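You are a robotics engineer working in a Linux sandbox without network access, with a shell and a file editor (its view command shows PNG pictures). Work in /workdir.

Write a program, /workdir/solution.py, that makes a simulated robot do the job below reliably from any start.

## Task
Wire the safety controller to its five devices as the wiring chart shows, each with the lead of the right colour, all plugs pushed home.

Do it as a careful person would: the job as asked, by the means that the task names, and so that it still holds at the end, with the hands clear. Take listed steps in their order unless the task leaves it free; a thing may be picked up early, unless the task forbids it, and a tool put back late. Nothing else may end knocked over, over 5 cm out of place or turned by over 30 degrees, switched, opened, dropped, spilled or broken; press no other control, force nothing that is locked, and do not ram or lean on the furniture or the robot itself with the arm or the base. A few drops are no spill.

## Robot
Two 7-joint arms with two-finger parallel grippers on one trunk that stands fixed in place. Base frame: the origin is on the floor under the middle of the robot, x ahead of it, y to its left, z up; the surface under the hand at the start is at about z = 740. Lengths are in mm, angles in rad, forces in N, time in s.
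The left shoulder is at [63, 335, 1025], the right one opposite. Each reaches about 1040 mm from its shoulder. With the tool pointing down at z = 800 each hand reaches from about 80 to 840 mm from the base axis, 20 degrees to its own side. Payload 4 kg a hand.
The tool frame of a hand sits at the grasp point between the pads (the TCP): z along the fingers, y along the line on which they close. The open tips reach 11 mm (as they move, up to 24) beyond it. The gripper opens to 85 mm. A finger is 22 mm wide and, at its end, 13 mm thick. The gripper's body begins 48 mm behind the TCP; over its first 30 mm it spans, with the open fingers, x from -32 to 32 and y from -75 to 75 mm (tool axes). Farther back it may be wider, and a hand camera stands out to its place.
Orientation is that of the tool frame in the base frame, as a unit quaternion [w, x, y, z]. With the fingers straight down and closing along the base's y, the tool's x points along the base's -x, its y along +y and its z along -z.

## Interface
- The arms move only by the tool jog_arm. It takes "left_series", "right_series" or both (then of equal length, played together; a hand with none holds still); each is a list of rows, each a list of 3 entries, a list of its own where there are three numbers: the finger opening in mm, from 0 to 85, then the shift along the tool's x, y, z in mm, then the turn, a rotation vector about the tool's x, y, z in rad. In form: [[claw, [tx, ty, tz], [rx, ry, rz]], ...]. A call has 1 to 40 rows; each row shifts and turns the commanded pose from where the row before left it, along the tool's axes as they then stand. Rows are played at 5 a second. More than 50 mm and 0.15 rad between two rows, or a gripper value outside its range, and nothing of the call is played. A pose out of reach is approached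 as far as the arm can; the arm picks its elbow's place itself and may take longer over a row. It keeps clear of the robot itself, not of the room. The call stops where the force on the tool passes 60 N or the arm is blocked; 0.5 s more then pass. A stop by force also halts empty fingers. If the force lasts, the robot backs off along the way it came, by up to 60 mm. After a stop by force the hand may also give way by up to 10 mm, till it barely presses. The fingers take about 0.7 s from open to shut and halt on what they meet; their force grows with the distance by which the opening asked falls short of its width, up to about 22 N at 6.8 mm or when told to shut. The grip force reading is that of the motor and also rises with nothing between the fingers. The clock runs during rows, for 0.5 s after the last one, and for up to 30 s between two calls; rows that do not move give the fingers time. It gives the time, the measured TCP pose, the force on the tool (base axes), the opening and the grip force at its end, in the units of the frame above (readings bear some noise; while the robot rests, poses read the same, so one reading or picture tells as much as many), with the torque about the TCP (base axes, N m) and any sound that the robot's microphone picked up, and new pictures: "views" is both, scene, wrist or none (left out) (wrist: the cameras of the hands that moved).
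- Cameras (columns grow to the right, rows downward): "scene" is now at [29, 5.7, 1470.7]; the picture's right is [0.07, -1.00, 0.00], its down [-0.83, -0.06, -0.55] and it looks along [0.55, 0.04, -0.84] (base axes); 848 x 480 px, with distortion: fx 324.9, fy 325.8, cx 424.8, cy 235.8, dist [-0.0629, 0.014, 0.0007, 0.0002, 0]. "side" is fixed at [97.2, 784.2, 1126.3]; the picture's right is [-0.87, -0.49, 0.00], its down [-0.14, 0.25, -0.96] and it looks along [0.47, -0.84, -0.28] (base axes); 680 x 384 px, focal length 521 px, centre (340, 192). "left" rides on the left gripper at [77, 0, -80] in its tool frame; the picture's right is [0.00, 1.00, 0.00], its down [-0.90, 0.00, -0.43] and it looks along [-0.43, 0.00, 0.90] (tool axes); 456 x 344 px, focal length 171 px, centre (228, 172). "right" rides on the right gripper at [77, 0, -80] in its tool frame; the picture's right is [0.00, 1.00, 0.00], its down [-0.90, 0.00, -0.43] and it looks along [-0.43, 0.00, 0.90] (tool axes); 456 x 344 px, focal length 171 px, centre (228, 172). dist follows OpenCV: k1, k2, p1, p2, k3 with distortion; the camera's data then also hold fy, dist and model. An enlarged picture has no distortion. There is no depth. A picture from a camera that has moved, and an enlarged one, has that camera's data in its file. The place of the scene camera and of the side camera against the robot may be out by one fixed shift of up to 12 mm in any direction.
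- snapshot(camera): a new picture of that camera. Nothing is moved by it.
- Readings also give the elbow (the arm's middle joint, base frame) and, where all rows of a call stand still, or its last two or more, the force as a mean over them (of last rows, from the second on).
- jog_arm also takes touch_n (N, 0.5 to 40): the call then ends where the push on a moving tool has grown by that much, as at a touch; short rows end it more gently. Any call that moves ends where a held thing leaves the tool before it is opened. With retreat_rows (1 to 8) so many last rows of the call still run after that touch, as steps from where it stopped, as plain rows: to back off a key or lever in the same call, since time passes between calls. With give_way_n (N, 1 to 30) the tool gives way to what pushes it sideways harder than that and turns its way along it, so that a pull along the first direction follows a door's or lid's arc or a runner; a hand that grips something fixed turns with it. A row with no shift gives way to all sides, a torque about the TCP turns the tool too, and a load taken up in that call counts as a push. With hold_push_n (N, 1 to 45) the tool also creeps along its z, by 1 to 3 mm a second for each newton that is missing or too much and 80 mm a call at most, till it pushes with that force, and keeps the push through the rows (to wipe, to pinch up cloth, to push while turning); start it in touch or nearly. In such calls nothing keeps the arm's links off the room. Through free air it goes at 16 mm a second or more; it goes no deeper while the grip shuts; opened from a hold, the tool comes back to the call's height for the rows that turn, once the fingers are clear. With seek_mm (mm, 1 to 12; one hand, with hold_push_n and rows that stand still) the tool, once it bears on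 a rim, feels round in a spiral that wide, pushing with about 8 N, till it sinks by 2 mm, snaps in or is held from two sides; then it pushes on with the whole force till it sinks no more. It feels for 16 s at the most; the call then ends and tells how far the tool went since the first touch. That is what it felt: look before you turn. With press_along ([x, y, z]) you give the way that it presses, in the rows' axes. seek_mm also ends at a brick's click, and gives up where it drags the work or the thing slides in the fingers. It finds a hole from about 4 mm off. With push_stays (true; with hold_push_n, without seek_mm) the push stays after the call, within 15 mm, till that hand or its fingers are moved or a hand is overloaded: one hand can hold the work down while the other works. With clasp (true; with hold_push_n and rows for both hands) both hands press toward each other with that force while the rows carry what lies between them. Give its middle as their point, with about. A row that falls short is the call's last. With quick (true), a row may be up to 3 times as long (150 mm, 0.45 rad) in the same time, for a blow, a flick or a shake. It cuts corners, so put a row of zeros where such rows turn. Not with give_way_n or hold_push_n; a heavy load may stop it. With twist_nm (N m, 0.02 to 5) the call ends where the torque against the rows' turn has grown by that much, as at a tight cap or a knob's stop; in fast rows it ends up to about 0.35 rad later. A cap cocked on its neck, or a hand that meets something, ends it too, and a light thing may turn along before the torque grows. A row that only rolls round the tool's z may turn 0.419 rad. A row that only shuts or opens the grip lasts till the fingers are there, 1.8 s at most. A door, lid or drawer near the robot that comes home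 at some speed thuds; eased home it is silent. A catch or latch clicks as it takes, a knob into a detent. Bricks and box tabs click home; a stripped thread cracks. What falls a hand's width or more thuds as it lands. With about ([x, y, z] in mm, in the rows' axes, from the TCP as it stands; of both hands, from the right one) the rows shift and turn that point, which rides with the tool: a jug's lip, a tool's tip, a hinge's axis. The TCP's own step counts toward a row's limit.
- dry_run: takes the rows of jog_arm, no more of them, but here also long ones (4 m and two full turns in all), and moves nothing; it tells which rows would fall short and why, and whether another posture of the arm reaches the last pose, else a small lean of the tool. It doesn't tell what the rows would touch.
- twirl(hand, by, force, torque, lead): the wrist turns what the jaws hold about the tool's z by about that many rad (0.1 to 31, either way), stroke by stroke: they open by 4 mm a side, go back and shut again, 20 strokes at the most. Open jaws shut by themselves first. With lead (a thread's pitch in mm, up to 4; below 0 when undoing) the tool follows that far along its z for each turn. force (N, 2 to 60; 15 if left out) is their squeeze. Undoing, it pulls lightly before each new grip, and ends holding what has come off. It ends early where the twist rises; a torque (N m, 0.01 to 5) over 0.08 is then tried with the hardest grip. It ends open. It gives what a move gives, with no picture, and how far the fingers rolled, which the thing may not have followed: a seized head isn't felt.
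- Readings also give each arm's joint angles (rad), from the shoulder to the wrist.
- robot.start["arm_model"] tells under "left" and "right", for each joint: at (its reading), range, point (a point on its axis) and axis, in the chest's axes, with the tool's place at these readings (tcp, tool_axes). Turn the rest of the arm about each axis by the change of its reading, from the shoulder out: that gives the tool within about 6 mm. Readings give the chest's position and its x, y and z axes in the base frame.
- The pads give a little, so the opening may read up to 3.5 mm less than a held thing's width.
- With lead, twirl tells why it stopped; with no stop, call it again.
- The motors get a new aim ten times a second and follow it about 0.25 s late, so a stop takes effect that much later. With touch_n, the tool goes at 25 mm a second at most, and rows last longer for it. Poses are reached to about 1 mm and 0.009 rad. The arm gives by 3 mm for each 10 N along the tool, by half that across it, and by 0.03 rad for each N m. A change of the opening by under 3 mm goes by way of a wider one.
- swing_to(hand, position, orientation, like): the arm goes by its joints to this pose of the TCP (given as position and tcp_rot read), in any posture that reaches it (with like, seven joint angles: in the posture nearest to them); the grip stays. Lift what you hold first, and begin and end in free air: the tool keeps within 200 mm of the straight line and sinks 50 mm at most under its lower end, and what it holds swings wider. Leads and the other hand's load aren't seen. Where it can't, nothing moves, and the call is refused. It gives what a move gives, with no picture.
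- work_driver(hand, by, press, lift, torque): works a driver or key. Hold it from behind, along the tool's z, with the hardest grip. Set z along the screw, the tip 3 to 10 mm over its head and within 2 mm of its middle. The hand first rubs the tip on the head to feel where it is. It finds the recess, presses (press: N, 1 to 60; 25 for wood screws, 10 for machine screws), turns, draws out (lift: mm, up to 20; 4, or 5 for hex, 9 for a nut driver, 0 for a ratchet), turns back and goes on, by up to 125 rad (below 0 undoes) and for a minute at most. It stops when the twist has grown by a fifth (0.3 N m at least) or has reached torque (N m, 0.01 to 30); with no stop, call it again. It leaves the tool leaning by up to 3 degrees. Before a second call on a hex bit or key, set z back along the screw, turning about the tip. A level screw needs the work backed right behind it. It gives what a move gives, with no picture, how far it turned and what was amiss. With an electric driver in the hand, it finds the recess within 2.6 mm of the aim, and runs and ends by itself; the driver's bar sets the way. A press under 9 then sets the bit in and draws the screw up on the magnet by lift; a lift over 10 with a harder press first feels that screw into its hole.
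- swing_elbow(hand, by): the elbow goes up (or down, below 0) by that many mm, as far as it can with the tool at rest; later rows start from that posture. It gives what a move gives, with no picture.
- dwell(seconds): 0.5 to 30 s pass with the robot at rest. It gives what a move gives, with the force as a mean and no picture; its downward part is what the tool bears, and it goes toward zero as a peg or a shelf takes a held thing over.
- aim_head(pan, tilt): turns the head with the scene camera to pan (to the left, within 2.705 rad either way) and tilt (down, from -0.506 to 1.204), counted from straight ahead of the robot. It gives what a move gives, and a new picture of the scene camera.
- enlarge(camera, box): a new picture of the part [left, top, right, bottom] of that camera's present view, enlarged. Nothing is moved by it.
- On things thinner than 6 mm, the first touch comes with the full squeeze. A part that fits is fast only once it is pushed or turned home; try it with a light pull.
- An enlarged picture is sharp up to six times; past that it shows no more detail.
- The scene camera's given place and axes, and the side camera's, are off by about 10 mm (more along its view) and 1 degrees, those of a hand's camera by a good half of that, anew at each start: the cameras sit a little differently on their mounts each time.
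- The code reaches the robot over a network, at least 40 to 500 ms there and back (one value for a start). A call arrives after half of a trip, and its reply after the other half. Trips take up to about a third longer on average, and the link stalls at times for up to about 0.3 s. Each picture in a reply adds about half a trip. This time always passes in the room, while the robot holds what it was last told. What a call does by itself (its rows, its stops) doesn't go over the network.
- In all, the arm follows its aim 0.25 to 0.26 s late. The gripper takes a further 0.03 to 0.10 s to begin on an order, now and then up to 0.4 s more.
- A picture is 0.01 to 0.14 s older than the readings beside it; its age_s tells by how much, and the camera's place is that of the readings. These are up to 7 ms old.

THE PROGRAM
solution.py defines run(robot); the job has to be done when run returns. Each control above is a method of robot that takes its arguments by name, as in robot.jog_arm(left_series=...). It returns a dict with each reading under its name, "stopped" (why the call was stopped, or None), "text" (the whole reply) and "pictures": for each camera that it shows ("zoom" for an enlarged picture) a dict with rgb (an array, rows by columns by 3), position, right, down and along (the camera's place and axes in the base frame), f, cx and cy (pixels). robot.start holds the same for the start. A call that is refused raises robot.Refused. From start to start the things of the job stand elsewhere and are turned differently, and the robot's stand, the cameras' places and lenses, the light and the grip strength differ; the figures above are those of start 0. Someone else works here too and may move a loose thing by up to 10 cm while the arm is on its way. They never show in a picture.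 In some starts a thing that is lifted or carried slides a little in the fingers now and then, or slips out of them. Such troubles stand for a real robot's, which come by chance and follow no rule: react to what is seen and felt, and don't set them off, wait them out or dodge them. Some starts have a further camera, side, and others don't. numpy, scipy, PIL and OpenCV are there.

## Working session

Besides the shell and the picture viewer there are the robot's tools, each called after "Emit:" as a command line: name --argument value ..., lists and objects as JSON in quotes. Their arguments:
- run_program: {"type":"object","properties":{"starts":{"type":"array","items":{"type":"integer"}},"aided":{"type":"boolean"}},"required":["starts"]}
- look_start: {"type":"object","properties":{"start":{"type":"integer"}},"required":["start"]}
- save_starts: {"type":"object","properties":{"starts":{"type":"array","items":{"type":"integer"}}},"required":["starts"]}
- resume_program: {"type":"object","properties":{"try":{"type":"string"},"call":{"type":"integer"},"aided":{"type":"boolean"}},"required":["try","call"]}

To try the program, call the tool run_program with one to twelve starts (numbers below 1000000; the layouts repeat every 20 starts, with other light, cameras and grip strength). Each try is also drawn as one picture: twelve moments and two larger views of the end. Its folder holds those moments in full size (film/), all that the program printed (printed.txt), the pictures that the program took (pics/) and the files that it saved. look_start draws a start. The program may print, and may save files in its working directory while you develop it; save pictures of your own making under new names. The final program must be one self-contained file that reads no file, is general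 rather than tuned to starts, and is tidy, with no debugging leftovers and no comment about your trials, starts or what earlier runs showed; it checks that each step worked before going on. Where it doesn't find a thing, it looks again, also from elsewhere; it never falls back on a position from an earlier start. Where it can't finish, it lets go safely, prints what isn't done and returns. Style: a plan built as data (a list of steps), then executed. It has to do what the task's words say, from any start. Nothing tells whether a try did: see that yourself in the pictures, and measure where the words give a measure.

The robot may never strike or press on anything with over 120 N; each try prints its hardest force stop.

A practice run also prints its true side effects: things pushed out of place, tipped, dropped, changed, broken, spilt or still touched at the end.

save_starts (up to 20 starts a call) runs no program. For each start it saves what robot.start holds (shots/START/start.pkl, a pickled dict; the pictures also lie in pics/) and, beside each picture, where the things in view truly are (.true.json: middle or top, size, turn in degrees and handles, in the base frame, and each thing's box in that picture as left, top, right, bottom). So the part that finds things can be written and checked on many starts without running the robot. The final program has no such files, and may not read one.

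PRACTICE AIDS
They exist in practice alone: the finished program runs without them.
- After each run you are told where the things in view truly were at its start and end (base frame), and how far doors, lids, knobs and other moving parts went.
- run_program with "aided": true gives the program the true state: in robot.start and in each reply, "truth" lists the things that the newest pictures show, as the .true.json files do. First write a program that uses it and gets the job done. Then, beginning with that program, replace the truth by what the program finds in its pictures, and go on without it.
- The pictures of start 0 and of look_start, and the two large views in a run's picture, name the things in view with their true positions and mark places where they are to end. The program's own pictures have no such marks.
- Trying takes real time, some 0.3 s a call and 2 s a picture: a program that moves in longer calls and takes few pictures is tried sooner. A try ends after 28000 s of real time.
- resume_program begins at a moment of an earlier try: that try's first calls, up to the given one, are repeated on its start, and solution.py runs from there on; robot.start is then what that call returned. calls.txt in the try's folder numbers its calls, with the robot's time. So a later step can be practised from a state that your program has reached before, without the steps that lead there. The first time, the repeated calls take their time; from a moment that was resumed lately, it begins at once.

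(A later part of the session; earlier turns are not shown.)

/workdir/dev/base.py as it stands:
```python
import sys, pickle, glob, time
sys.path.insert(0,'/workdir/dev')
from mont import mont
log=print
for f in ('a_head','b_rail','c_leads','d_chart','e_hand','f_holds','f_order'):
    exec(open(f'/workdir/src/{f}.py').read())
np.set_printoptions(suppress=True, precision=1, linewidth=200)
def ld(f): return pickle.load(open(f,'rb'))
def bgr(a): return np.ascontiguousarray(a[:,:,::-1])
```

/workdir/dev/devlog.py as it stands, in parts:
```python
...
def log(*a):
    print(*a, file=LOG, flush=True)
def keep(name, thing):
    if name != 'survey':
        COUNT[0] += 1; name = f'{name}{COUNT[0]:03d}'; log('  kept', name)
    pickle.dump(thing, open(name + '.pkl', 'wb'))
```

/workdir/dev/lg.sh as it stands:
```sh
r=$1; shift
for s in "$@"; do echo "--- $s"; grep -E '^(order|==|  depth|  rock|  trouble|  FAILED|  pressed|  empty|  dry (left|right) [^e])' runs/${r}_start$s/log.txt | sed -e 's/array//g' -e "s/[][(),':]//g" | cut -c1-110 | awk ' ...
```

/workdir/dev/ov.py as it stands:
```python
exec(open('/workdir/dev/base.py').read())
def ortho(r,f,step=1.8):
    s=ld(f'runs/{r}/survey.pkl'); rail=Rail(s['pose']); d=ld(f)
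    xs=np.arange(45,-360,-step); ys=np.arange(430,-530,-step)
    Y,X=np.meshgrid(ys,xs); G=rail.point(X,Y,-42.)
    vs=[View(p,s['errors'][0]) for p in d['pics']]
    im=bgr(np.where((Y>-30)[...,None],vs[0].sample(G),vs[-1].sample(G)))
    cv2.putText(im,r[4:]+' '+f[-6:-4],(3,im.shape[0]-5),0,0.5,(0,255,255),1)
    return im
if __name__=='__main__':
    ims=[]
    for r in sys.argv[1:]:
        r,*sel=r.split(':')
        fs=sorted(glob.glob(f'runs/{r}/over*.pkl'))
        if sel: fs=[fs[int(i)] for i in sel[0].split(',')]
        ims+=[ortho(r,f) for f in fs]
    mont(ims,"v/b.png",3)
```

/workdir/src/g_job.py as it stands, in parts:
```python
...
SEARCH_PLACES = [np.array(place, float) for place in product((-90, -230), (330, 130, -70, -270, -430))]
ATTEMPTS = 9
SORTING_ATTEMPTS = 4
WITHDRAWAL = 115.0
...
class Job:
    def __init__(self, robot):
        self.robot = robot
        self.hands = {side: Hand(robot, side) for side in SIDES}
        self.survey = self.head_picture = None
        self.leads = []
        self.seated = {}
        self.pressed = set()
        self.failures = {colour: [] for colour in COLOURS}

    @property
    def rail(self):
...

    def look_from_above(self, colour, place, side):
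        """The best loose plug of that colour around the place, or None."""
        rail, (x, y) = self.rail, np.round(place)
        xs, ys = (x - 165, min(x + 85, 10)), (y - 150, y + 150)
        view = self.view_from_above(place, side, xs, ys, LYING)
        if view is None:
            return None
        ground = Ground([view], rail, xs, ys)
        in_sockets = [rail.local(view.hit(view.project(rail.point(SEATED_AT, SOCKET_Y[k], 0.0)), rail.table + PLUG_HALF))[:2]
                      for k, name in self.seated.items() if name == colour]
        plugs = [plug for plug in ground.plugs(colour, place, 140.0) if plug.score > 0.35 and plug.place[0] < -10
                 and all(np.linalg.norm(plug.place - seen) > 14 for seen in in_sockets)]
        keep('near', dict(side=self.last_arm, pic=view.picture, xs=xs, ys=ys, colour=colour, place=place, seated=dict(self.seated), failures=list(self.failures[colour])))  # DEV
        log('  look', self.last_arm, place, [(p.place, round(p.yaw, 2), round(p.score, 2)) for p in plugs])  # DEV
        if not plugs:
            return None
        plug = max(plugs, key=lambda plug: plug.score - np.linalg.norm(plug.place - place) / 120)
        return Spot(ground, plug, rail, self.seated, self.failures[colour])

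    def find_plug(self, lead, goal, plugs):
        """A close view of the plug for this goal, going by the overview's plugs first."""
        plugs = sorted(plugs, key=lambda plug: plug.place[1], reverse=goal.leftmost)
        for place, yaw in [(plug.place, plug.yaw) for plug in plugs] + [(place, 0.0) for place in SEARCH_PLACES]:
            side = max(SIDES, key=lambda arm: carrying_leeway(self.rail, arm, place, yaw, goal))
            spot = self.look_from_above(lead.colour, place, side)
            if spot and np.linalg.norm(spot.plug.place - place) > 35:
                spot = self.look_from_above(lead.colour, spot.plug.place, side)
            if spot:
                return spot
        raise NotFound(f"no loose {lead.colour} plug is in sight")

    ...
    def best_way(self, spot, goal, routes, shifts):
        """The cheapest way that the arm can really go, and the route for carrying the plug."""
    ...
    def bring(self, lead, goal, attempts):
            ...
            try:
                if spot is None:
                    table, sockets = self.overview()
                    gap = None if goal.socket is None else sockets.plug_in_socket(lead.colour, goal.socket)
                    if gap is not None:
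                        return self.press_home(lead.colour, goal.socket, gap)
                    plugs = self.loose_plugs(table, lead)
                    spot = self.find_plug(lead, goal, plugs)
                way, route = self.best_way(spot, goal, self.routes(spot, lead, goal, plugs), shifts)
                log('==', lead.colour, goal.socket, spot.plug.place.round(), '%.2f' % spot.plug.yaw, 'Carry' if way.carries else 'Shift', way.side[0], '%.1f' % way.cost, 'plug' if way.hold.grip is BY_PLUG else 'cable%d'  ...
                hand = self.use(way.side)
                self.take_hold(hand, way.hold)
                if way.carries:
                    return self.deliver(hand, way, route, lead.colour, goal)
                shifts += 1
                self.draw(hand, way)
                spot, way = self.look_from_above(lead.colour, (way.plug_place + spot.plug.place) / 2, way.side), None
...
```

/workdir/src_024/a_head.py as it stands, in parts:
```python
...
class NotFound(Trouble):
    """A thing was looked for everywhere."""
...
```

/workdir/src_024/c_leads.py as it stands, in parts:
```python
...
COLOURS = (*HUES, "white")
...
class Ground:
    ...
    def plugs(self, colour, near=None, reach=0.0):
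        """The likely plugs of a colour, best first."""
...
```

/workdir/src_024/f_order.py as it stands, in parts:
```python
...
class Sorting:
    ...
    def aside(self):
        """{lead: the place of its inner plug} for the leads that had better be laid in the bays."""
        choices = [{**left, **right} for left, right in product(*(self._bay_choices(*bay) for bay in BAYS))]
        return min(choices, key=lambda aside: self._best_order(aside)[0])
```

View /workdir/v/a.png

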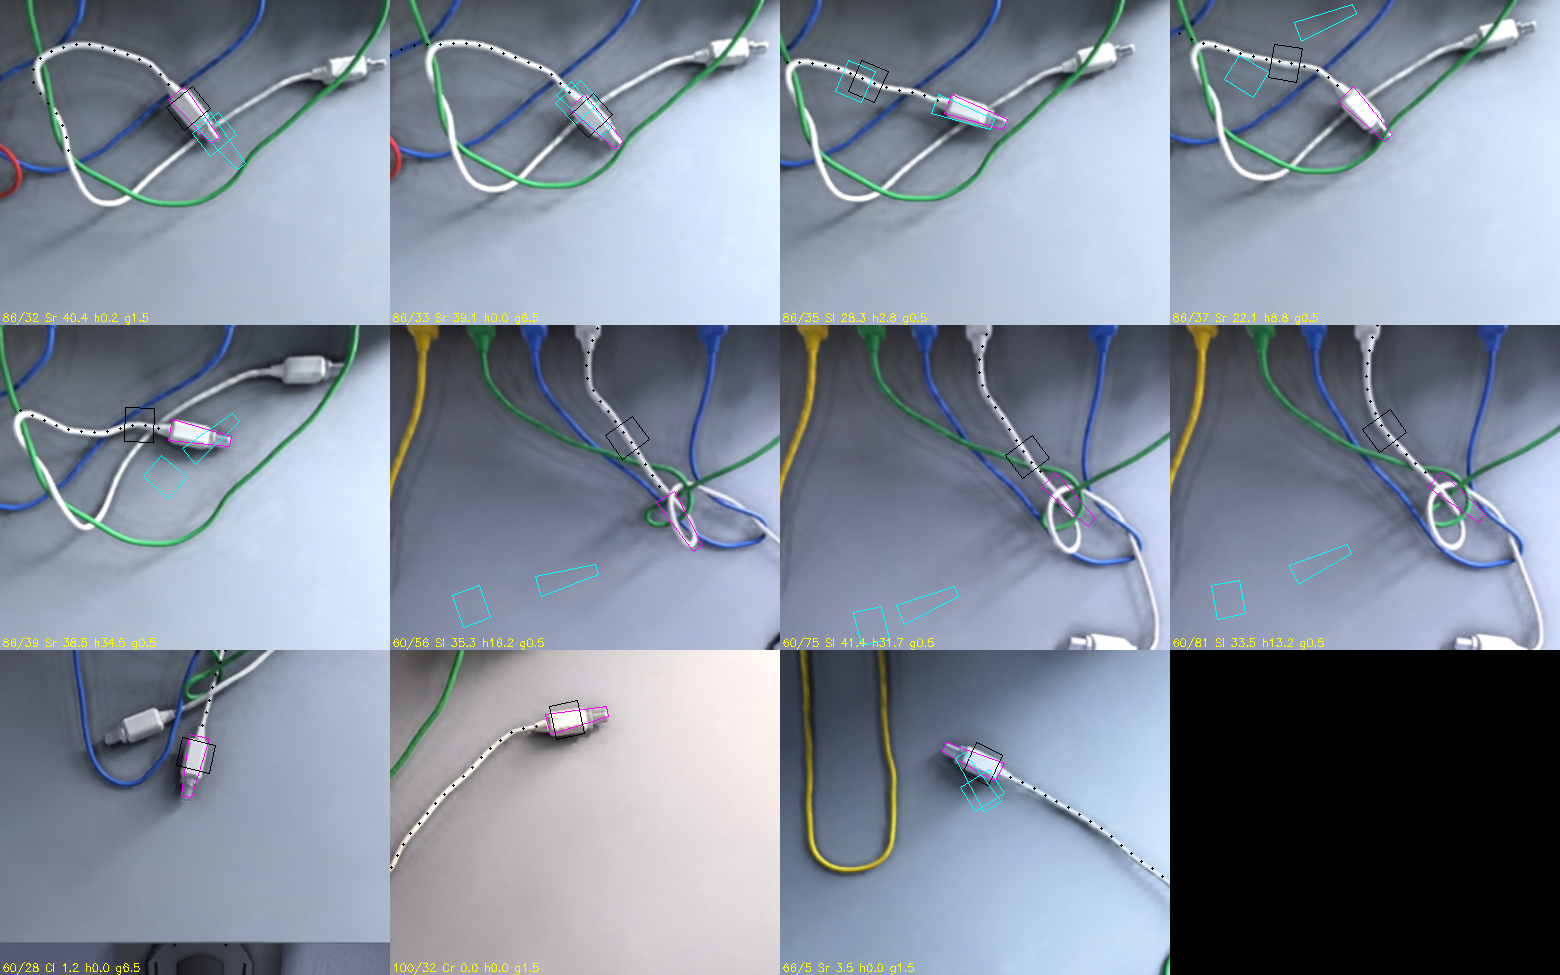

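```bash
cd /workdir && python - <<'E'
p='src/g_job.py'; s=open(p).read()
s=s.replace('''        self.failures = {colour: [] for colour in COLOURS}
''','''        self.failures = {colour: [] for colour in COLOURS}
        self.doubts = []
''')
old=s[s.index("        plugs = [plug for plug in ground.plugs(colour, place, 140.0)"):s.index("        keep('near'")]
new='''        plugs = [plug for plug in ground.plugs(colour, place, 140.0) if self.believes(plug)
                 and all(np.linalg.norm(plug.place - seen) > 14 for seen in in_sockets)]
'''
s=s.replace(old,new)
s=s.replace('''    def look_from_above(self''','''    def believes(self, plug):
        """A faint plug may be a knot or a gleam: each attempt that was made on it counts against it."""
        attempts = sum(np.linalg.norm(plug.place - place) < 35 for place in self.doubts)
        return plug.place[0] < -10 and plug.score > min(FAINT_PLUG + 0.12 * attempts, CLEAR_PLUG)

    def look_from_above(self''')
s=s.replace('''        raise NotFound(f"no loose''','''        self.doubts.clear()
        raise NotFound(f"no loose''')
s=s.replace('''                way, route = self.best_way(''','''                if spot.plug.score < CLEAR_PLUG:
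                    self.doubts.append(spot.plug.place)
                way, route = self.best_way(''')
s=s.replace("ATTEMPTS = 9\n","FAINT_PLUG = 0.35\nCLEAR_PLUG = 0.62\nATTEMPTS = 9\n",1)
open(p,'w').write(s)
E
./build.sh; grep -h "  look" runs/02[0-4]_*/log.txt | grep -o "np.float64([0-9.]*))" | sed 's/np.float64(//; s/))//' | awk '{b=int($1*20)/20; c[b]++} END{for(k in c) print k, c[k]}' | sort -n | tr '\n' ';'; echo; grep -B3 "^==" runs/02[0-4]_*/log.txt | grep look | grep -v start60 | python -c "
import sys,re
for l in sys.stdin:
    sc=[float(x) for x in re.findall(r'np.float64\(([0-9.]+)\)\)',l)]
    if sc and max(sc)<0.66: print(l[5:16],sc,l[l.find('[('):][:40])
"
```

```text
0.35 4;0.4 19;0.45 23;0.5 15;0.55 6;0.6 6;0.65 15;0.7 21;0.75 45;0.8 36;0.85 93;0.9 287;0.95 194;
021_start75 [0.5, 0.45] [(array([ -68.2, -108.1]), np.float64(0.
021_start75 [0.46, 0.45] [(array([ -85.8, -119.1]), np.float64(-0
021_start75 [0.63] [(array([ -88.8, -150.7]), np.float64(-0
022_start69 [0.49] [(array([-125.9, -386.7]), np.float64(-1
022_start78 [0.64] [(array([-125.9, -376.2]), np.float64(-1
022_start79 [0.61] [(array([-113.2, -395.5]), np.float64(0.
022_start80 [0.55, 0.4] [(array([-177.9, -405.9]), np.float64(-1
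```

```bash
cd /workdir && rm -rf src_027 && cp -r src src_027 && cat > dev/sm.sh <<'E'
r=$1; shift
for s in "$@"; do f=runs/${r}_start$s/log.txt; echo -n "$s: "; grep -E '^(order|==|  rock|  trouble|  FAILED|  pressed|  empty|  wider)' $f | awk '/^order aside/{gsub(/[{}:\047]/,""); printf "aside(%s) ",$3 $5; next} /^order/{printf "| "; next} /^==/{k=($3=="None")?"a":$3; printf "%s%s%s ", substr($2,1,1),k,($0~/Shift/)?"~":""; next} /rock/{printf "R"; next} /trouble/{printf "[%s_%s] ",$3,$4; next} {printf "[%s %s %s %s] ",$1,$2,$3,$4}'; grep gaps $f | tail -1 | sed -e 's/np.float64//g' -e 's/[(),{}]//g' -e 's/[0-9]: //g' | tr -d '\n'; grep -o "heard: [^]']*" $f | sort | uniq -c | sed 's/heard: //' | tr -s ' \n' ' '; echo; done
E
bash dev/sm.sh 024 86 100
```

```text
86: aside(white) wa wa | b7 b5 r2~ r2~ r2 r1 y0~ y0 y3~ y3~ y3~ y3~ y3 g4~ g4 g8 w6~ w6~ [wider [1.7 0.5 4.4]] [fingers_closed] w6~ [fingers_closed] w6~ [wider [0.1 0.6 6.] [lead_caught] w6~ [wider [0.6 0.1 3.2]] [lead_caught] w6 w9~ w9 |   gaps 0.5 0.0 0.5 0.0 1.5 1.0 1.0 0.0 -0.5 -1.5 10 snap 
100: aside(white) wa wa~ wa | b7 b5 r2 r1 y0 y3 g4 g8 w6 [wider [0.3 0.4 7.1]] RRRRRRRRRR[plug_did] w6~ w6 w9~ w9 |   gaps 0.5 1.0 0.0 0.5 2.0 1.0 0.0 0.5 -1.0 0.0 10 snap 
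```

Emit:
run_program --starts '[106,120,102,103,104,107,108,110,111,112]'

```text
start 106: the program ran to its end; ended at 2187 s after 862 calls; force stops 0; side effects: none; picture: runs/027_start106/film.png
truly, at the start (base frame, mm): red lead middle [489.0, 92.0, 744.0]; red plug middle [586.0, 174.0, 748.0], turned -70.0 degrees; red plug middle [617.0, 122.0, 748.0], turned -60.0 degrees; yellow lead middle [518.0, -95.0, 743.0]; yellow plug middle [643.0, -60.0, 748.0], turned -88.0 degrees; yellow plug middle [645.0, -120.0, 748.0], turned -88.0 degrees; green lead middle [361.0, -305.0, 740.0]; green plug middle [486.0, -291.0, 748.0], turned -98.0 degrees; green plug middle [485.0, -350.0, 748.0], turned -97.0 degrees; blue lead middle [459.0, 51.0, 743.0]; blue plug middle [589.0, 50.0, 748.0], turned -102.0 degrees; blue plug middle [575.0, -7.0, 748.0], turned -104.0 degrees; white lead middle [397.0, -225.0, 743.0]; white plug middle [519.0, -174.0, 748.0], turned -80.0 degrees; white plug middle [523.0, -233.0, 748.0], turned -84.0 degrees
truly, at the end (base frame, mm): red lead middle [576.0, 12.0, 763.0]; red plug middle [677.0, 85.0, 790.0], turned -89.0 degrees; red plug middle [677.0, 2.0, 790.0], turned -90.0 degrees; yellow lead middle [574.0, 42.0, 761.0]; yellow plug middle [677.0, 165.0, 790.0], turned -90.0 degrees; yellow plug middle [677.0, -33.0, 790.0], turned -91.0 degrees; green lead middle [576.0, -208.0, 776.0]; green plug middle [676.0, -305.0, 789.0], turned 153.0 degrees; green plug middle [677.0, -70.0, 790.0], turned -89.0 degrees; blue lead middle [590.0, -116.0, 767.0]; blue plug middle [677.0, -105.0, 790.0], turned -91.0 degrees; blue plug middle [677.0, -224.0, 790.0], turned -91.0 degrees; white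 lead middle [575.0, -255.0, 771.0]; white plug middle [677.0, -142.0, 791.0], turned -89.0 degrees; white plug middle [677.0, -385.0, 790.0], turned -90.0 degrees
yellow 3 the fingers closed to 0.0 mm
white 6 a finger landed on something
white 9 a finger landed on something
white 9 the plug did not snap in
white 9 a finger landed on something
white 9 the plug did not snap in
white 9 a finger landed on something
white 9 a finger landed on something
white 9 a finger landed on something
white 9 a finger landed on something
green 8 a finger landed on something
green 8 the lead caught on something
green 8 a finger landed on something
All five leads are wired and their plugs are home.
2186.5

start 120: the program ran to its end; ended at 961 s after 328 calls; force stops 0; side effects: none; picture: runs/027_start120/film.png
truly, at the start (base frame, mm): red lead middle [451.0, 255.0, 743.0]; red plug middle [540.0, 349.0, 748.0], turned -57.0 degrees; red plug middle [574.0, 299.0, 748.0], turned -55.0 degrees; yellow lead middle [420.0, 104.0, 743.0]; yellow plug middle [544.0, 140.0, 748.0], turned -87.0 degrees; yellow plug middle [547.0, 80.0, 748.0], turned -87.0 degrees; green lead middle [405.0, -91.0, 744.0]; green plug middle [525.0, -140.0, 748.0], turned -125.0 degrees; green plug middle [491.0, -189.0, 748.0], turned -124.0 degrees; blue lead middle [408.0, 240.0, 745.0]; blue plug middle [539.0, 241.0, 748.0], turned -98.0 degrees; blue plug middle [524.0, 184.0, 748.0], turned -101.0 degrees; white lead middle [357.0, -65.0, 745.0]; white plug middle [465.0, 20.0, 748.0], turned -64.0 degrees; white plug middle [477.0, -43.0, 748.0], turned -65.0 degrees
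truly, at the end (base frame, mm): red lead middle [504.0, 246.0, 766.0]; red plug middle [627.0, 285.0, 791.0], turned -90.0 degrees; red plug middle [627.0, 202.0, 791.0], turned -90.0 degrees; yellow lead middle [511.0, 266.0, 770.0]; yellow plug middle [627.0, 365.0, 791.0], turned -90.0 degrees; yellow plug middle [627.0, 166.0, 791.0], turned -90.0 degrees; green lead middle [517.0, 14.0, 768.0]; green plug middle [627.0, 130.0, 790.0], turned -90.0 degrees; green plug middle [626.0, -105.0, 791.0], turned -90.0 degrees; blue lead middle [506.0, 36.0, 763.0]; blue plug middle [627.0, 94.0, 790.0], turned -90.0 degrees; blue plug middle [627.0, -25.0, 790.0], turned -90.0 degrees; white lead middle [544.0, -56.0, 775.0]; white plug middle [626.0, -185.0, 791.0], turned -90.0 degrees; white plug middle [627.0, 58.0, 790.0], turned -120.0 degrees
All five leads are wired and their plugs are home.
959.8

start 102: the program ran to its end; ended at 769 s after 284 calls; force stops 0; side effects: none; picture: runs/027_start102/film.png
truly, at the start (base frame, mm): red lead middle [421.0, 196.0, 743.0]; red plug middle [551.0, 189.0, 748.0], turned -107.0 degrees; red plug middle [533.0, 131.0, 748.0], turned -107.0 degrees; yellow lead middle [442.0, -92.0, 743.0]; yellow plug middle [557.0, -32.0, 748.0], turned -76.0 degrees; yellow plug middle [572.0, -90.0, 748.0], turned -76.0 degrees; green lead middle [464.0, -404.0, 743.0]; green plug middle [555.0, -312.0, 748.0], turned -58.0 degrees; green plug middle [587.0, -363.0, 748.0], turned -58.0 degrees; blue lead middle [456.0, 1.0, 743.0]; blue plug middle [563.0, 74.0, 748.0], turned -69.0 degrees; blue plug middle [585.0, 18.0, 748.0], turned -69.0 degrees; white lead middle [499.0, -177.0, 743.0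]; white plug middle [621.0, -132.0, 748.0], turned -83.0 degrees; white plug middle [628.0, -191.0, 748.0], turned -83.0 degrees
truly, at the end (base frame, mm): red lead middle [554.0, 96.0, 766.0]; red plug middle [677.0, 135.0, 791.0], turned -90.0 degrees; red plug middle [677.0, 52.0, 790.0], turned -90.0 degrees; yellow lead middle [561.0, 116.0, 770.0]; yellow plug middle [677.0, 215.0, 791.0], turned -90.0 degrees; yellow plug middle [677.0, 16.0, 790.0], turned -90.0 degrees; green lead middle [567.0, -136.0, 770.0]; green plug middle [677.0, -20.0, 791.0], turned -90.0 degrees; green plug middle [677.0, -255.0, 790.0], turned -90.0 degrees; blue lead middle [556.0, -115.0, 765.0]; blue plug middle [677.0, -56.0, 791.0], turned -89.0 degrees; blue plug middle [677.0, -175.0, 790.0], turned -90.0 degrees; white lead middle [569.0, -212.0, 769.0]; white plug middle [677.0, -92.0, 791.0], turned -90.0 degrees; white plug middle [677.0, -335.0, 791.0], turned -90.0 degrees
All five leads are wired and their plugs are home.
768.3

start 103: the program ran to its end; ended at 778 s after 296 calls; force stops 0; side effects: none; picture: runs/027_start103/film.png
truly, at the start (base frame, mm): red lead middle [502.0, 347.0, 743.0]; red plug middle [629.0, 371.0, 748.0], turned -93.0 degrees; red plug middle [627.0, 311.0, 748.0], turned -93.0 degrees; yellow lead middle [486.0, 85.0, 743.0]; yellow plug middle [614.0, 80.0, 748.0], turned -107.0 degrees; yellow plug middle [600.0, 22.0, 748.0], turned -110.0 degrees; green lead middle [366.0, -97.0, 741.0]; green plug middle [496.0, -91.0, 748.0], turned -101.0 degrees; green plug middle [484.0, -150.0, 748.0], turned -101.0 degrees; blue lead middle [505.0, 169.0, 743.0]; blue plug middle [631.0, 206.0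, 748.0], turned -85.0 degrees; blue plug middle [631.0, 146.0, 748.0], turned -87.0 degrees; white lead middle [503.0, -109.0, 744.0]; white plug middle [631.0, -109.0, 748.0], turned -100.0 degrees; white plug middle [621.0, -168.0, 748.0], turned -100.0 degrees
truly, at the end (base frame, mm): red lead middle [554.0, 196.0, 765.0]; red plug middle [677.0, 235.0, 790.0], turned -90.0 degrees; red plug middle [677.0, 152.0, 790.0], turned -90.0 degrees; yellow lead middle [561.0, 216.0, 769.0]; yellow plug middle [677.0, 315.0, 790.0], turned -90.0 degrees; yellow plug middle [677.0, 116.0, 790.0], turned -90.0 degrees; green lead middle [567.0, -37.0, 770.0]; green plug middle [677.0, 80.0, 790.0], turned -90.0 degrees; green plug middle [677.0, -155.0, 791.0], turned -89.0 degrees; blue lead middle [556.0, -17.0, 765.0]; blue plug middle [677.0, 44.0, 791.0], turned -90.0 degrees; blue plug middle [677.0, -75.0, 790.0], turned -90.0 degrees; white lead middle [568.0, -110.0, 770.0]; white plug middle [677.0, 8.0, 791.0], turned -90.0 degrees; white plug middle [677.0, -235.0, 791.0], turned -90.0 degrees
All five leads are wired and their plugs are home.
777.7

start 104: the program ran to its end; ended at 845 s after 274 calls; force stops 0; side effects: none; picture: runs/027_start104/film.png
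truly, at the start (base frame, mm): red lead middle [493.0, 304.0, 743.0]; red plug middle [610.0, 361.0, 748.0], turned -78.0 degrees; red plug middle [623.0, 302.0, 748.0], turned -78.0 degrees; yellow lead middle [466.0, -10.0, 743.0]; yellow plug middle [558.0, 80.0, 748.0], turned -59.0 degrees; yellow plug middle [589.0, 29.0, 748.0], turned -59.0 degrees; green lead middle [446.0, -224.0, 744.0]; green plug middle [571.0, -193.0, 748.0], turned -90.0 degrees; green plug middle [573.0, -252.0, 748.0], turned -89.0 degrees; blue lead middle [435.0, 149.0, 743.0]; blue plug middle [558.0, 190.0, 748.0], turned -85.0 degrees; blue plug middle [563.0, 130.0, 748.0], turned -85.0 degrees; white lead middle [490.0, -158.0, 744.0]; white plug middle [591.0, -76.0, 748.0], turned -64.0 degrees; white plug middle [617.0, -131.0, 748.0], turned -64.0 degrees
truly, at the end (base frame, mm): red lead middle [554.0, 196.0, 765.0]; red plug middle [677.0, 235.0, 790.0], turned -90.0 degrees; red plug middle [677.0, 152.0, 790.0], turned -90.0 degrees; yellow lead middle [561.0, 216.0, 770.0]; yellow plug middle [677.0, 315.0, 791.0], turned -90.0 degrees; yellow plug middle [677.0, 116.0, 791.0], turned -89.0 degrees; green lead middle [567.0, -38.0, 767.0]; green plug middle [677.0, 80.0, 790.0], turned -90.0 degrees; green plug middle [677.0, -155.0, 790.0], turned -90.0 degrees; blue lead middle [556.0, -17.0, 764.0]; blue plug middle [677.0, 44.0, 791.0], turned -90.0 degrees; blue plug middle [677.0, -75.0, 790.0], turned -90.0 degrees; white lead middle [581.0, -98.0, 770.0]; white plug middle [677.0, 8.0, 791.0], turned -90.0 degrees; white plug middle [677.0, -235.0, 790.0], turned -90.0 degrees
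All five leads are wired and their plugs are home.
843.5

start 107: the program ran to its end; ended at 704 s after 270 calls; force stops 0; side effects: none; picture: runs/027_start107/film.png
truly, at the start (base frame, mm): red lead middle [334.0, 223.0, 743.0]; red plug middle [453.0, 277.0, 748.0], turned -79.0 degrees; red plug middle [464.0, 218.0, 748.0], turned -79.0 degrees; yellow lead middle [374.0, -50.0, 743.0]; yellow plug middle [491.0, 6.0, 748.0], turned -77.0 degrees; yellow plug middle [504.0, -52.0, 748.0], turned -78.0 degrees; green lead middle [286.0, -265.0, 743.0]; green plug middle [405.0, -207.0, 748.0], turned -78.0 degrees; green plug middle [414.0, -271.0, 748.0], turned -73.0 degrees; blue lead middle [390.0, 55.0, 743.0]; blue plug middle [507.0, 110.0, 748.0], turned -78.0 degrees; blue plug middle [520.0, 52.0, 748.0], turned -78.0 degrees; white lead middle [414.0, -257.0, 743.0]; white plug middle [507.0, -167.0, 748.0], turned -59.0 degrees; white plug middle [538.0, -219.0, 748.0], turned -60.0 degrees; wiring chart middle [756.0, 17.0, 913.0], turned -91.0 degrees
truly, at the end (base frame, mm): red lead middle [454.0, 147.0, 766.0]; red plug middle [577.0, 185.0, 790.0], turned -90.0 degrees; red plug middle [577.0, 102.0, 790.0], turned -90.0 degrees; yellow lead middle [461.0, 167.0, 770.0]; yellow plug middle [577.0, 265.0, 791.0], turned -90.0 degrees; yellow plug middle [577.0, 66.0, 791.0], turned -91.0 degrees; green lead middle [466.0, -87.0, 769.0]; green plug middle [577.0, 30.0, 790.0], turned -90.0 degrees; green plug middle [577.0, -205.0, 790.0], turned -91.0 degrees; blue lead middle [456.0, -65.0, 764.0]; blue plug middle [577.0, -6.0, 790.0], turned -90.0 degrees; blue plug middle [577.0, -125.0, 790.0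], turned -90.0 degrees; white lead middle [469.0, -162.0, 767.0]; white plug middle [577.0, -42.0, 790.0], turned -90.0 degrees; white plug middle [577.0, -285.0, 790.0], turned -90.0 degrees
All five leads are wired and their plugs are home.
703.9

start 108: the program ran to its end; ended at 788 s after 300 calls; force stops 0; side effects: none; picture: runs/027_start108/film.png
truly, at the start (base frame, mm): red lead middle [450.0, 191.0, 743.0]; red plug middle [580.0, 186.0, 748.0], turned -105.0 degrees; red plug middle [564.0, 128.0, 748.0], turned -105.0 degrees; yellow lead middle [508.0, -152.0, 743.0]; yellow plug middle [626.0, -98.0, 748.0], turned -79.0 degrees; yellow plug middle [637.0, -157.0, 748.0], turned -79.0 degrees; green lead middle [526.0, -366.0, 743.0]; green plug middle [652.0, -336.0, 748.0], turned -90.0 degrees; green plug middle [652.0, -396.0, 748.0], turned -90.0 degrees; blue lead middle [447.0, -17.0, 743.0]; blue plug middle [569.0, 28.0, 748.0], turned -83.0 degrees; blue plug middle [576.0, -31.0, 748.0], turned -83.0 degrees; white lead middle [477.0, -256.0, 743.0]; white plug middle [598.0, -209.0, 748.0], turned -83.0 degrees; white plug middle [605.0, -269.0, 748.0], turned -83.0 degrees
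truly, at the end (base frame, mm): red lead middle [554.0, 47.0, 765.0]; red plug middle [677.0, 85.0, 791.0], turned -90.0 degrees; red plug middle [677.0, 2.0, 790.0], turned -90.0 degrees; yellow lead middle [561.0, 65.0, 770.0]; yellow plug middle [677.0, 165.0, 791.0], turned -90.0 degrees; yellow plug middle [677.0, -34.0, 791.0], turned -90.0 degrees; green lead middle [567.0, -187.0, 769.0]; green plug middle [677.0, -70.0, 790.0], turned -90.0 degrees; green plug middle [677.0, -305.0, 791.0], turned -90.0 degrees; blue lead middle [557.0, -171.0, 762.0]; blue plug middle [677.0, -105.0, 790.0], turned -91.0 degrees; blue plug middle [677.0, -225.0, 790.0], turned -90.0 degrees; white lead middle [568.0, -262.0, 770.0]; white plug middle [677.0, -142.0, 790.0], turned -90.0 degrees; white plug middle [677.0, -385.0, 791.0], turned -90.0 degrees
All five leads are wired and their plugs are home.
787.6

start 110: the program ran to its end; ended at 833 s after 322 calls; force stops 0; side effects: none; picture: runs/027_start110/film.png
truly, at the start (base frame, mm): red lead middle [389.0, 357.0, 743.0]; red plug middle [513.0, 397.0, 748.0], turned -85.0 degrees; red plug middle [518.0, 337.0, 748.0], turned -85.0 degrees; yellow lead middle [415.0, 86.0, 744.0]; yellow plug middle [544.0, 103.0, 748.0], turned -95.0 degrees; yellow plug middle [537.0, 44.0, 748.0], turned -96.0 degrees; green lead middle [394.0, -164.0, 743.0]; green plug middle [522.0, -141.0, 748.0], turned -93.0 degrees; green plug middle [519.0, -201.0, 748.0], turned -93.0 degrees; blue lead middle [418.0, 163.0, 743.0]; blue plug middle [509.0, 255.0, 748.0], turned -58.0 degrees; blue plug middle [542.0, 205.0, 748.0], turned -59.0 degrees; white lead middle [332.0, 68.0, 745.0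]; white plug middle [459.0, 93.0, 748.0], turned -92.0 degrees; white plug middle [458.0, 32.0, 748.0], turned -93.0 degrees; wiring chart middle [756.0, 108.0, 913.0], turned -91.0 degrees
truly, at the end (base frame, mm): red lead middle [454.0, 242.0, 767.0]; red plug middle [577.0, 285.0, 791.0], turned -90.0 degrees; red plug middle [577.0, 202.0, 790.0], turned -90.0 degrees; yellow lead middle [487.0, 221.0, 772.0]; yellow plug middle [577.0, 365.0, 790.0], turned -90.0 degrees; yellow plug middle [577.0, 166.0, 790.0], turned -90.0 degrees; green lead middle [467.0, 14.0, 768.0]; green plug middle [577.0, 130.0, 790.0], turned -90.0 degrees; green plug middle [577.0, -105.0, 791.0], turned -91.0 degrees; blue lead middle [460.0, 52.0, 763.0]; blue plug middle [577.0, 94.0, 791.0], turned -90.0 degrees; blue plug middle [577.0, -25.0, 790.0], turned -90.0 degrees; white lead middle [470.0, -59.0, 765.0]; white plug middle [577.0, 58.0, 790.0], turned -90.0 degrees; white plug middle [577.0, -185.0, 791.0], turned -90.0 degrees
All five leads are wired and their plugs are home.
832.3

start 111: the program ran to its end; ended at 977 s after 330 calls; force stops 0; side effects: none; picture: runs/027_start111/film.png
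truly, at the start (base frame, mm): red lead middle [352.0, 179.0, 743.0]; red plug middle [481.0, 176.0, 748.0], turned -105.0 degrees; red plug middle [467.0, 117.0, 748.0], turned -105.0 degrees; yellow lead middle [406.0, -8.0, 743.0]; yellow plug middle [531.0, -39.0, 748.0], turned -117.0 degrees; yellow plug middle [504.0, -93.0, 748.0], turned -117.0 degrees; green lead middle [445.0, -281.0, 743.0]; green plug middle [573.0, -263.0, 748.0], turned -95.0 degrees; green plug middle [567.0, -322.0, 748.0], turned -95.0 degrees; blue lead middle [465.0, 101.0, 743.0]; blue plug middle [594.0, 113.0, 748.0], turned -98.0 degrees; blue plug middle [586.0, 54.0, 748.0], turned -98.0 degrees; white lead middle [387.0, -187.0, 743.0]; white plug middle [509.0, -145.0, 748.0], turned -84.0 degrees; white plug middle [515.0, -205.0, 748.0], turned -84.0 degrees; wiring chart middle [806.0, -74.0, 913.0], turned -89.0 degrees
truly, at the end (base frame, mm): red lead middle [504.0, 97.0, 765.0]; red plug middle [627.0, 135.0, 791.0], turned -90.0 degrees; red plug middle [627.0, 52.0, 790.0], turned -90.0 degrees; yellow lead middle [511.0, 116.0, 770.0]; yellow plug middle [627.0, 215.0, 791.0], turned -90.0 degrees; yellow plug middle [627.0, 16.0, 790.0], turned -90.0 degrees; green lead middle [516.0, -137.0, 770.0]; green plug middle [627.0, -20.0, 791.0], turned -89.0 degrees; green plug middle [627.0, -255.0, 791.0], turned -90.0 degrees; blue lead middle [506.0, -116.0, 765.0]; blue plug middle [627.0, -56.0, 791.0], turned -90.0 degrees; blue plug middle [627.0, -175.0, 790.0], turned -90.0 degrees; white lead middle [518.0, -212.0, 770.0]; white plug middle [627.0, -92.0, 791.0], turned -90.0 degrees; white plug middle [627.0, -335.0, 791.0], turned -90.0 degrees
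All five leads are wired and their plugs are home.
976.0

start 112: the program ran to its end; ended at 820 s after 286 calls; force stops 0; side effects: none; picture: runs/027_start112/film.png
truly, at the start (base frame, mm): red lead middle [514.0, 354.0, 743.0]; red plug middle [643.0, 336.0, 748.0], turned -111.0 degrees; red plug middle [622.0, 280.0, 748.0], turned -111.0 degrees; yellow lead middle [489.0, 104.0, 745.0]; yellow plug middle [618.0, 89.0, 748.0], turned -111.0 degrees; yellow plug middle [597.0, 33.0, 748.0], turned -110.0 degrees; green lead middle [470.0, -179.0, 743.0]; green plug middle [600.0, -173.0, 748.0], turned -101.0 degrees; green plug middle [589.0, -232.0, 748.0], turned -101.0 degrees; blue lead middle [455.0, 131.0, 743.0]; blue plug middle [570.0, 194.0, 748.0], turned -77.0 degrees; blue plug middle [583.0, 135.0, 748.0], turned -78.0 degrees; white lead middle [418.0, -43.0, 743.0]; white plug middle [522.0, 35.0, 748.0], turned -67.0 degrees; white plug middle [546.0, -20.0, 748.0], turned -66.0 degrees; wiring chart middle [852.0, 84.0, 913.0], turned -90.0 degrees
truly, at the end (base frame, mm): red lead middle [554.0, 192.0, 765.0]; red plug middle [677.0, 235.0, 791.0], turned -90.0 degrees; red plug middle [677.0, 152.0, 790.0], turned -90.0 degrees; yellow lead middle [563.0, 202.0, 769.0]; yellow plug middle [677.0, 315.0, 790.0], turned -90.0 degrees; yellow plug middle [677.0, 116.0, 791.0], turned -91.0 degrees; green lead middle [568.0, -36.0, 767.0]; green plug middle [677.0, 80.0, 790.0], turned -90.0 degrees; green plug middle [677.0, -155.0, 791.0], turned -90.0 degrees; blue lead middle [583.0, 41.0, 772.0]; blue plug middle [677.0, 44.0, 790.0], turned -91.0 degrees; blue plug middle [677.0, -75.0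, 790.0], turned -91.0 degrees; white lead middle [569.0, -111.0, 766.0]; white plug middle [677.0, 8.0, 790.0], turned -90.0 degrees; white plug middle [677.0, -235.0, 791.0], turned -90.0 degrees
All five leads are wired and their plugs are home.
818.9
```

```bash
cd /workdir; bash dev/sm.sh 027 106 120 102 103 104 107 108 110 111 112; bash dev/lg.sh 027 106 | cut -c1-150 | tail -42; python dev/ov.py 027_start106:2,3,4,10,11,12,13,15,18,22,24,-1
```

```text
106: [FAILED measure the sockets] aside(white) wa wa | b7 b5 r2~ r2~ r2 r1 y0~ y0 y3~ y3~ y3~ [wider [0.6 0.2 4.3]] y3~ [wider [-0.4 1.4 4.6]] y3~ [wider [-0.4 0.5 4.4]] [fingers_closed] y3 RRw6 [wider [ 0.4 -0.4] [finger_landed] w6~ w6 w9 [wider [ 0.5 -0.2] [finger_landed] w9 [wider [ 0.2 -0.6] RRRRRRRRRR[plug_did] w9 [wider [ 0.1 0.] [finger_landed] w9 [wider [ 0.2 -1.] RRRRRRRRRR[plug_did] w9 [wider [ 0.6 0.2] [finger_landed] w9 [wider [ 0.6 -0.6] [finger_landed] w9~ [wider [ 0.8 -0.1] w9 [wider [-0.3 -0.2 10.3]] [finger_landed] w9 [wider [-0.1 -0.9 10.] [finger_landed] [FAILED plug the white] g4~ g4 g8~ [wider [ 0. -0.] g8~ [wider [-0.7 0.5 2.8]] g8~ g8 [wider [ 0.8 0.6] [finger_landed] g8~ [wider [ 1. -0.5] [lead_caught] g8~ g8 [wider [0.5 0.8 6.2]] [finger_landed] g8 RR| w9~ w9~ w9~ w9 RR|   gaps 0.0 0.5 0.5 1.0 0.5 0.5 -0.5 -0.5 0.0 1.0 10 snap 
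120: aside(white) wa wa~ wa | b7 b5 r2 r1 y0 y3 g4 g8 w6~ [wider [-0.1 -0.1 4.2]] w6~ w6 w9 RR|   gaps 0.0 0.5 0.5 0.5 1.5 1.5 1.0 2.0 0.0 0.0 10 snap 
102: aside(white) wa wa~ wa | b7 b5 r2 r1 y0 y3 g4 g8 w6 w9 |   gaps 0.0 0.5 0.0 1.5 1.5 -0.5 -1.5 -1.0 -1.0 1.5 10 snap 
103: aside(white) wa wa | b7 b5~ b5 r2 r1~ r1 y0 y3 g4 g8 w6 w9 |   gaps 0.0 0.0 0.0 0.5 2.0 0.5 -0.5 0.0 0.0 2.0 10 snap 
104: aside(green) ga ga | w9 w6 b7 b5 r2 r1 y0 y3 g4 g8 |   gaps 0.0 0.5 0.0 1.0 2.0 -0.5 -2.0 -0.5 0.0 0.0 10 snap 
107: aside() | b7 b5 r2 r1 y0 y3 g4 g8 w6 w9~ w9~ w9 |   gaps 0.0 0.0 0.0 0.5 1.5 0.0 -1.0 -0.5 0.0 1.0 10 snap 
108: aside(white) wa wa~ wa | b7 b5 r2 r1 y0 y3 g4 g8~ g8 w6 w9 |   gaps 0.0 0.0 -0.5 -1.0 -0.5 0.0 0.0 -0.5 -0.5 0.0 10 snap 
110: aside(white) wa wa | y0 y3~ y3 b7~ b7 b5 g4 g8 r2~ r2 r1~ r1 w6 w9 |   gaps -1.0 0.0 0.5 0.5 2.0 0.0 -0.5 -0.5 -0.5 1.0 10 snap 
111: aside(redwhite) ra ra wa wa | b7 b5~ b5 r2 r1 y0 y3 g4 g8~ g8 w6 w9 |   gaps 0.0 0.0 0.0 0.0 0.5 0.0 0.0 -1.0 -0.5 -0.5 10 snap 
112: aside(white) wa wa | b7 b5 r2 r1~ r1 y0 y3 g4 g8 w6 w9 |   gaps 0.0 1.0 1.0 0.5 1.5 0.0 -0.5 -1.0 -0.5 0.0 10 snap 
== red 2 -78. 180. 1.23 Shift l 3.9 cable42 0.5 -30. -20. 0.00
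== red 2 -107. 160. 1.24 Shift l 6.4 cable43 0.5 0. -70. 0.00
== red 2 -107. 89. 1.28 Carry l 0.1 plug 1.5 h120 +
== red 1 -141. 157. 1.04 Carry l 0.0 plug 1.5 h160 +
== yellow 0 -50. 10. 0.04 Shift l 11.3 cable43 0.5 -20. -10. -0.04
== yellow 0 -69. -2. -0.00 Carry l 0.1 plug 1.5 h90 via309 +
== yellow 3 -58. -83. -0.56 Shift l 11.2 cable52 0.5 -10. 30. 0.00
== yellow 3 -54. -114. -1.12 Shift r 10.0 cable92 0.5 -40. 50. 0.00
== yellow 3 -72. -58. -1.09 Shift l 9.9 cable42 0.5 -70. 0. 1.09
== yellow 3 -175. -66. -2.08 Shift r 16.6 cable42 0.5 50. -30. 2.00
== yellow 3 -88. -90. -1.19 Shift r 30.1 cable82 0.5 0. 20. 0.00 | trouble the fingers closed to 0.0 mm
== yellow 3 -70. -60. -0.33 Carry r 0.0 plug 1.5 h90 | depth 11.5 1.7 2.5 False | rock 0.0 14.8 1.9 0.4 False | rock 0.1 20.3 1.5 -3.9 True
== white 6 -108. -398. -0.57 Carry r 0.0 plug 6.5 h120 | trouble a finger landed on something
== white 6 -106. -397. -0.56 Shift r 4.3 cable52 0.5 -20. 20. 0.28
== white 6 -117. -367. -0.44 Carry r 0.1 plug 1.5 h120 +
== white 9 -148. -431. -1.33 Carry r 0.0 plug 6.5 h160 | trouble a finger landed on something
== white 9 -154. -429. -1.36 Carry r 6.3 plug 6.5 h160 | depth 21.4 0.7 6.5 False | rock 0.0 24.8 0.8 6.6 False | rock 0.1 29.2 1.1 5.7 False | rock 0
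== white 9 -157. -415. -1.54 Carry r 18.4 plug 6.5 h160 | trouble a finger landed on something
== white 9 -159. -427. -1.57 Carry r 15.1 plug 6.5 h160 | depth 18.3 1.1 7.7 False | rock 0.0 20.5 1. 8.4 False | rock 0.1 24.8 0.8 5.9 False | rock 0
== white 9 -157. -411. -1.67 Carry r 27.5 plug 6.5 h160 | trouble a finger landed on something
== white 9 -158. -417. -1.63 Carry r 24.9 plug 6.5 h160 | trouble a finger landed on something
== white 9 -158. -416. -1.62 Shift r 33.0 cable69 0.5 -30. 20. 0.00
== white 9 -192. -396. -1.72 Carry r 14.6 plug 6.5 h160 | trouble a finger landed on something
== white 9 -185. -398. -1.82 Carry r 6.8 plug 6.5 h160 | trouble a finger landed on something | FAILED plug the white lead into its device the plug co
== green 4 -166. -371. -1.10 Shift r 4.4 cable43 0.5 -50. 50. 0.00
== green 4 -225. -340. -1.36 Carry r 0.0 plug 1.5 h120 +
== green 8 -132. -322. -1.38 Shift r 14.1 cable132 0.5 30. 0. 0.00
== green 8 -119. -322. -1.48 Shift r 20.7 cable122 0.5 20. -30. 0.00
== green 8 -107. -349. -1.50 Shift r 29.6 cable142 0.5 20. -20. 0.00
== green 8 -102. -366. -1.53 Carry r 32.1 plug 6.5 h90 | trouble a finger landed on something
== green 8 -104. -359. -1.35 Shift r 35.3 cable52 0.5 -90. 80. 0.00 | trouble the lead caught on something
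== green 8 -107. -357. -1.32 Shift r 25.6 cable92 0.5 -100. 50. 0.00
== green 8 -190. -297. -1.43 Carry r 31.0 plug 6.5 h90 30. 0. 0.00 | trouble a finger landed on something
== green 8 -189. -301. -1.38 Carry r 37.2 plug 6.5 h90 30. 0. 0.00 | depth 9.8 0.3 -7.4 False | rock -0.0 15.5 0.2 -8.9 False | rock -0.1 22.4 0.7 -5.
== white 9 -68. -305. -1.72 Shift r 15.4 cable142 0.5 -20. 20. 0.00
== white 9 -72. -286. -1.44 Shift r 16.8 cable146 0.5 -20. 20. 0.00
== white 9 -80. -269. -1.20 Shift l 24.4 cable164 0.5 -20. 10. 0.00
== white 9 -131. -236. -1.54 Carry r 0.0 plug 1.5 h90 | depth 13.4 0.1 3.4 False | rock 0.0 16.2 0.4 1.3 False | rock 0.1 22.2 0.4 -2.2 True |order 

  gaps {0:0.0 1:0.0 2:0.0 3:0.5 4:0.5 5:1.0 6:-0.5 7:-0.5 8:1.0}
  gaps {0:0.0 1:0.5 2:0.5 3:1.0 4:0.5 5:0.5 6:-0.5 7:-0.5 8:0.0 9:1.0}
 10 heard: snap' 
```

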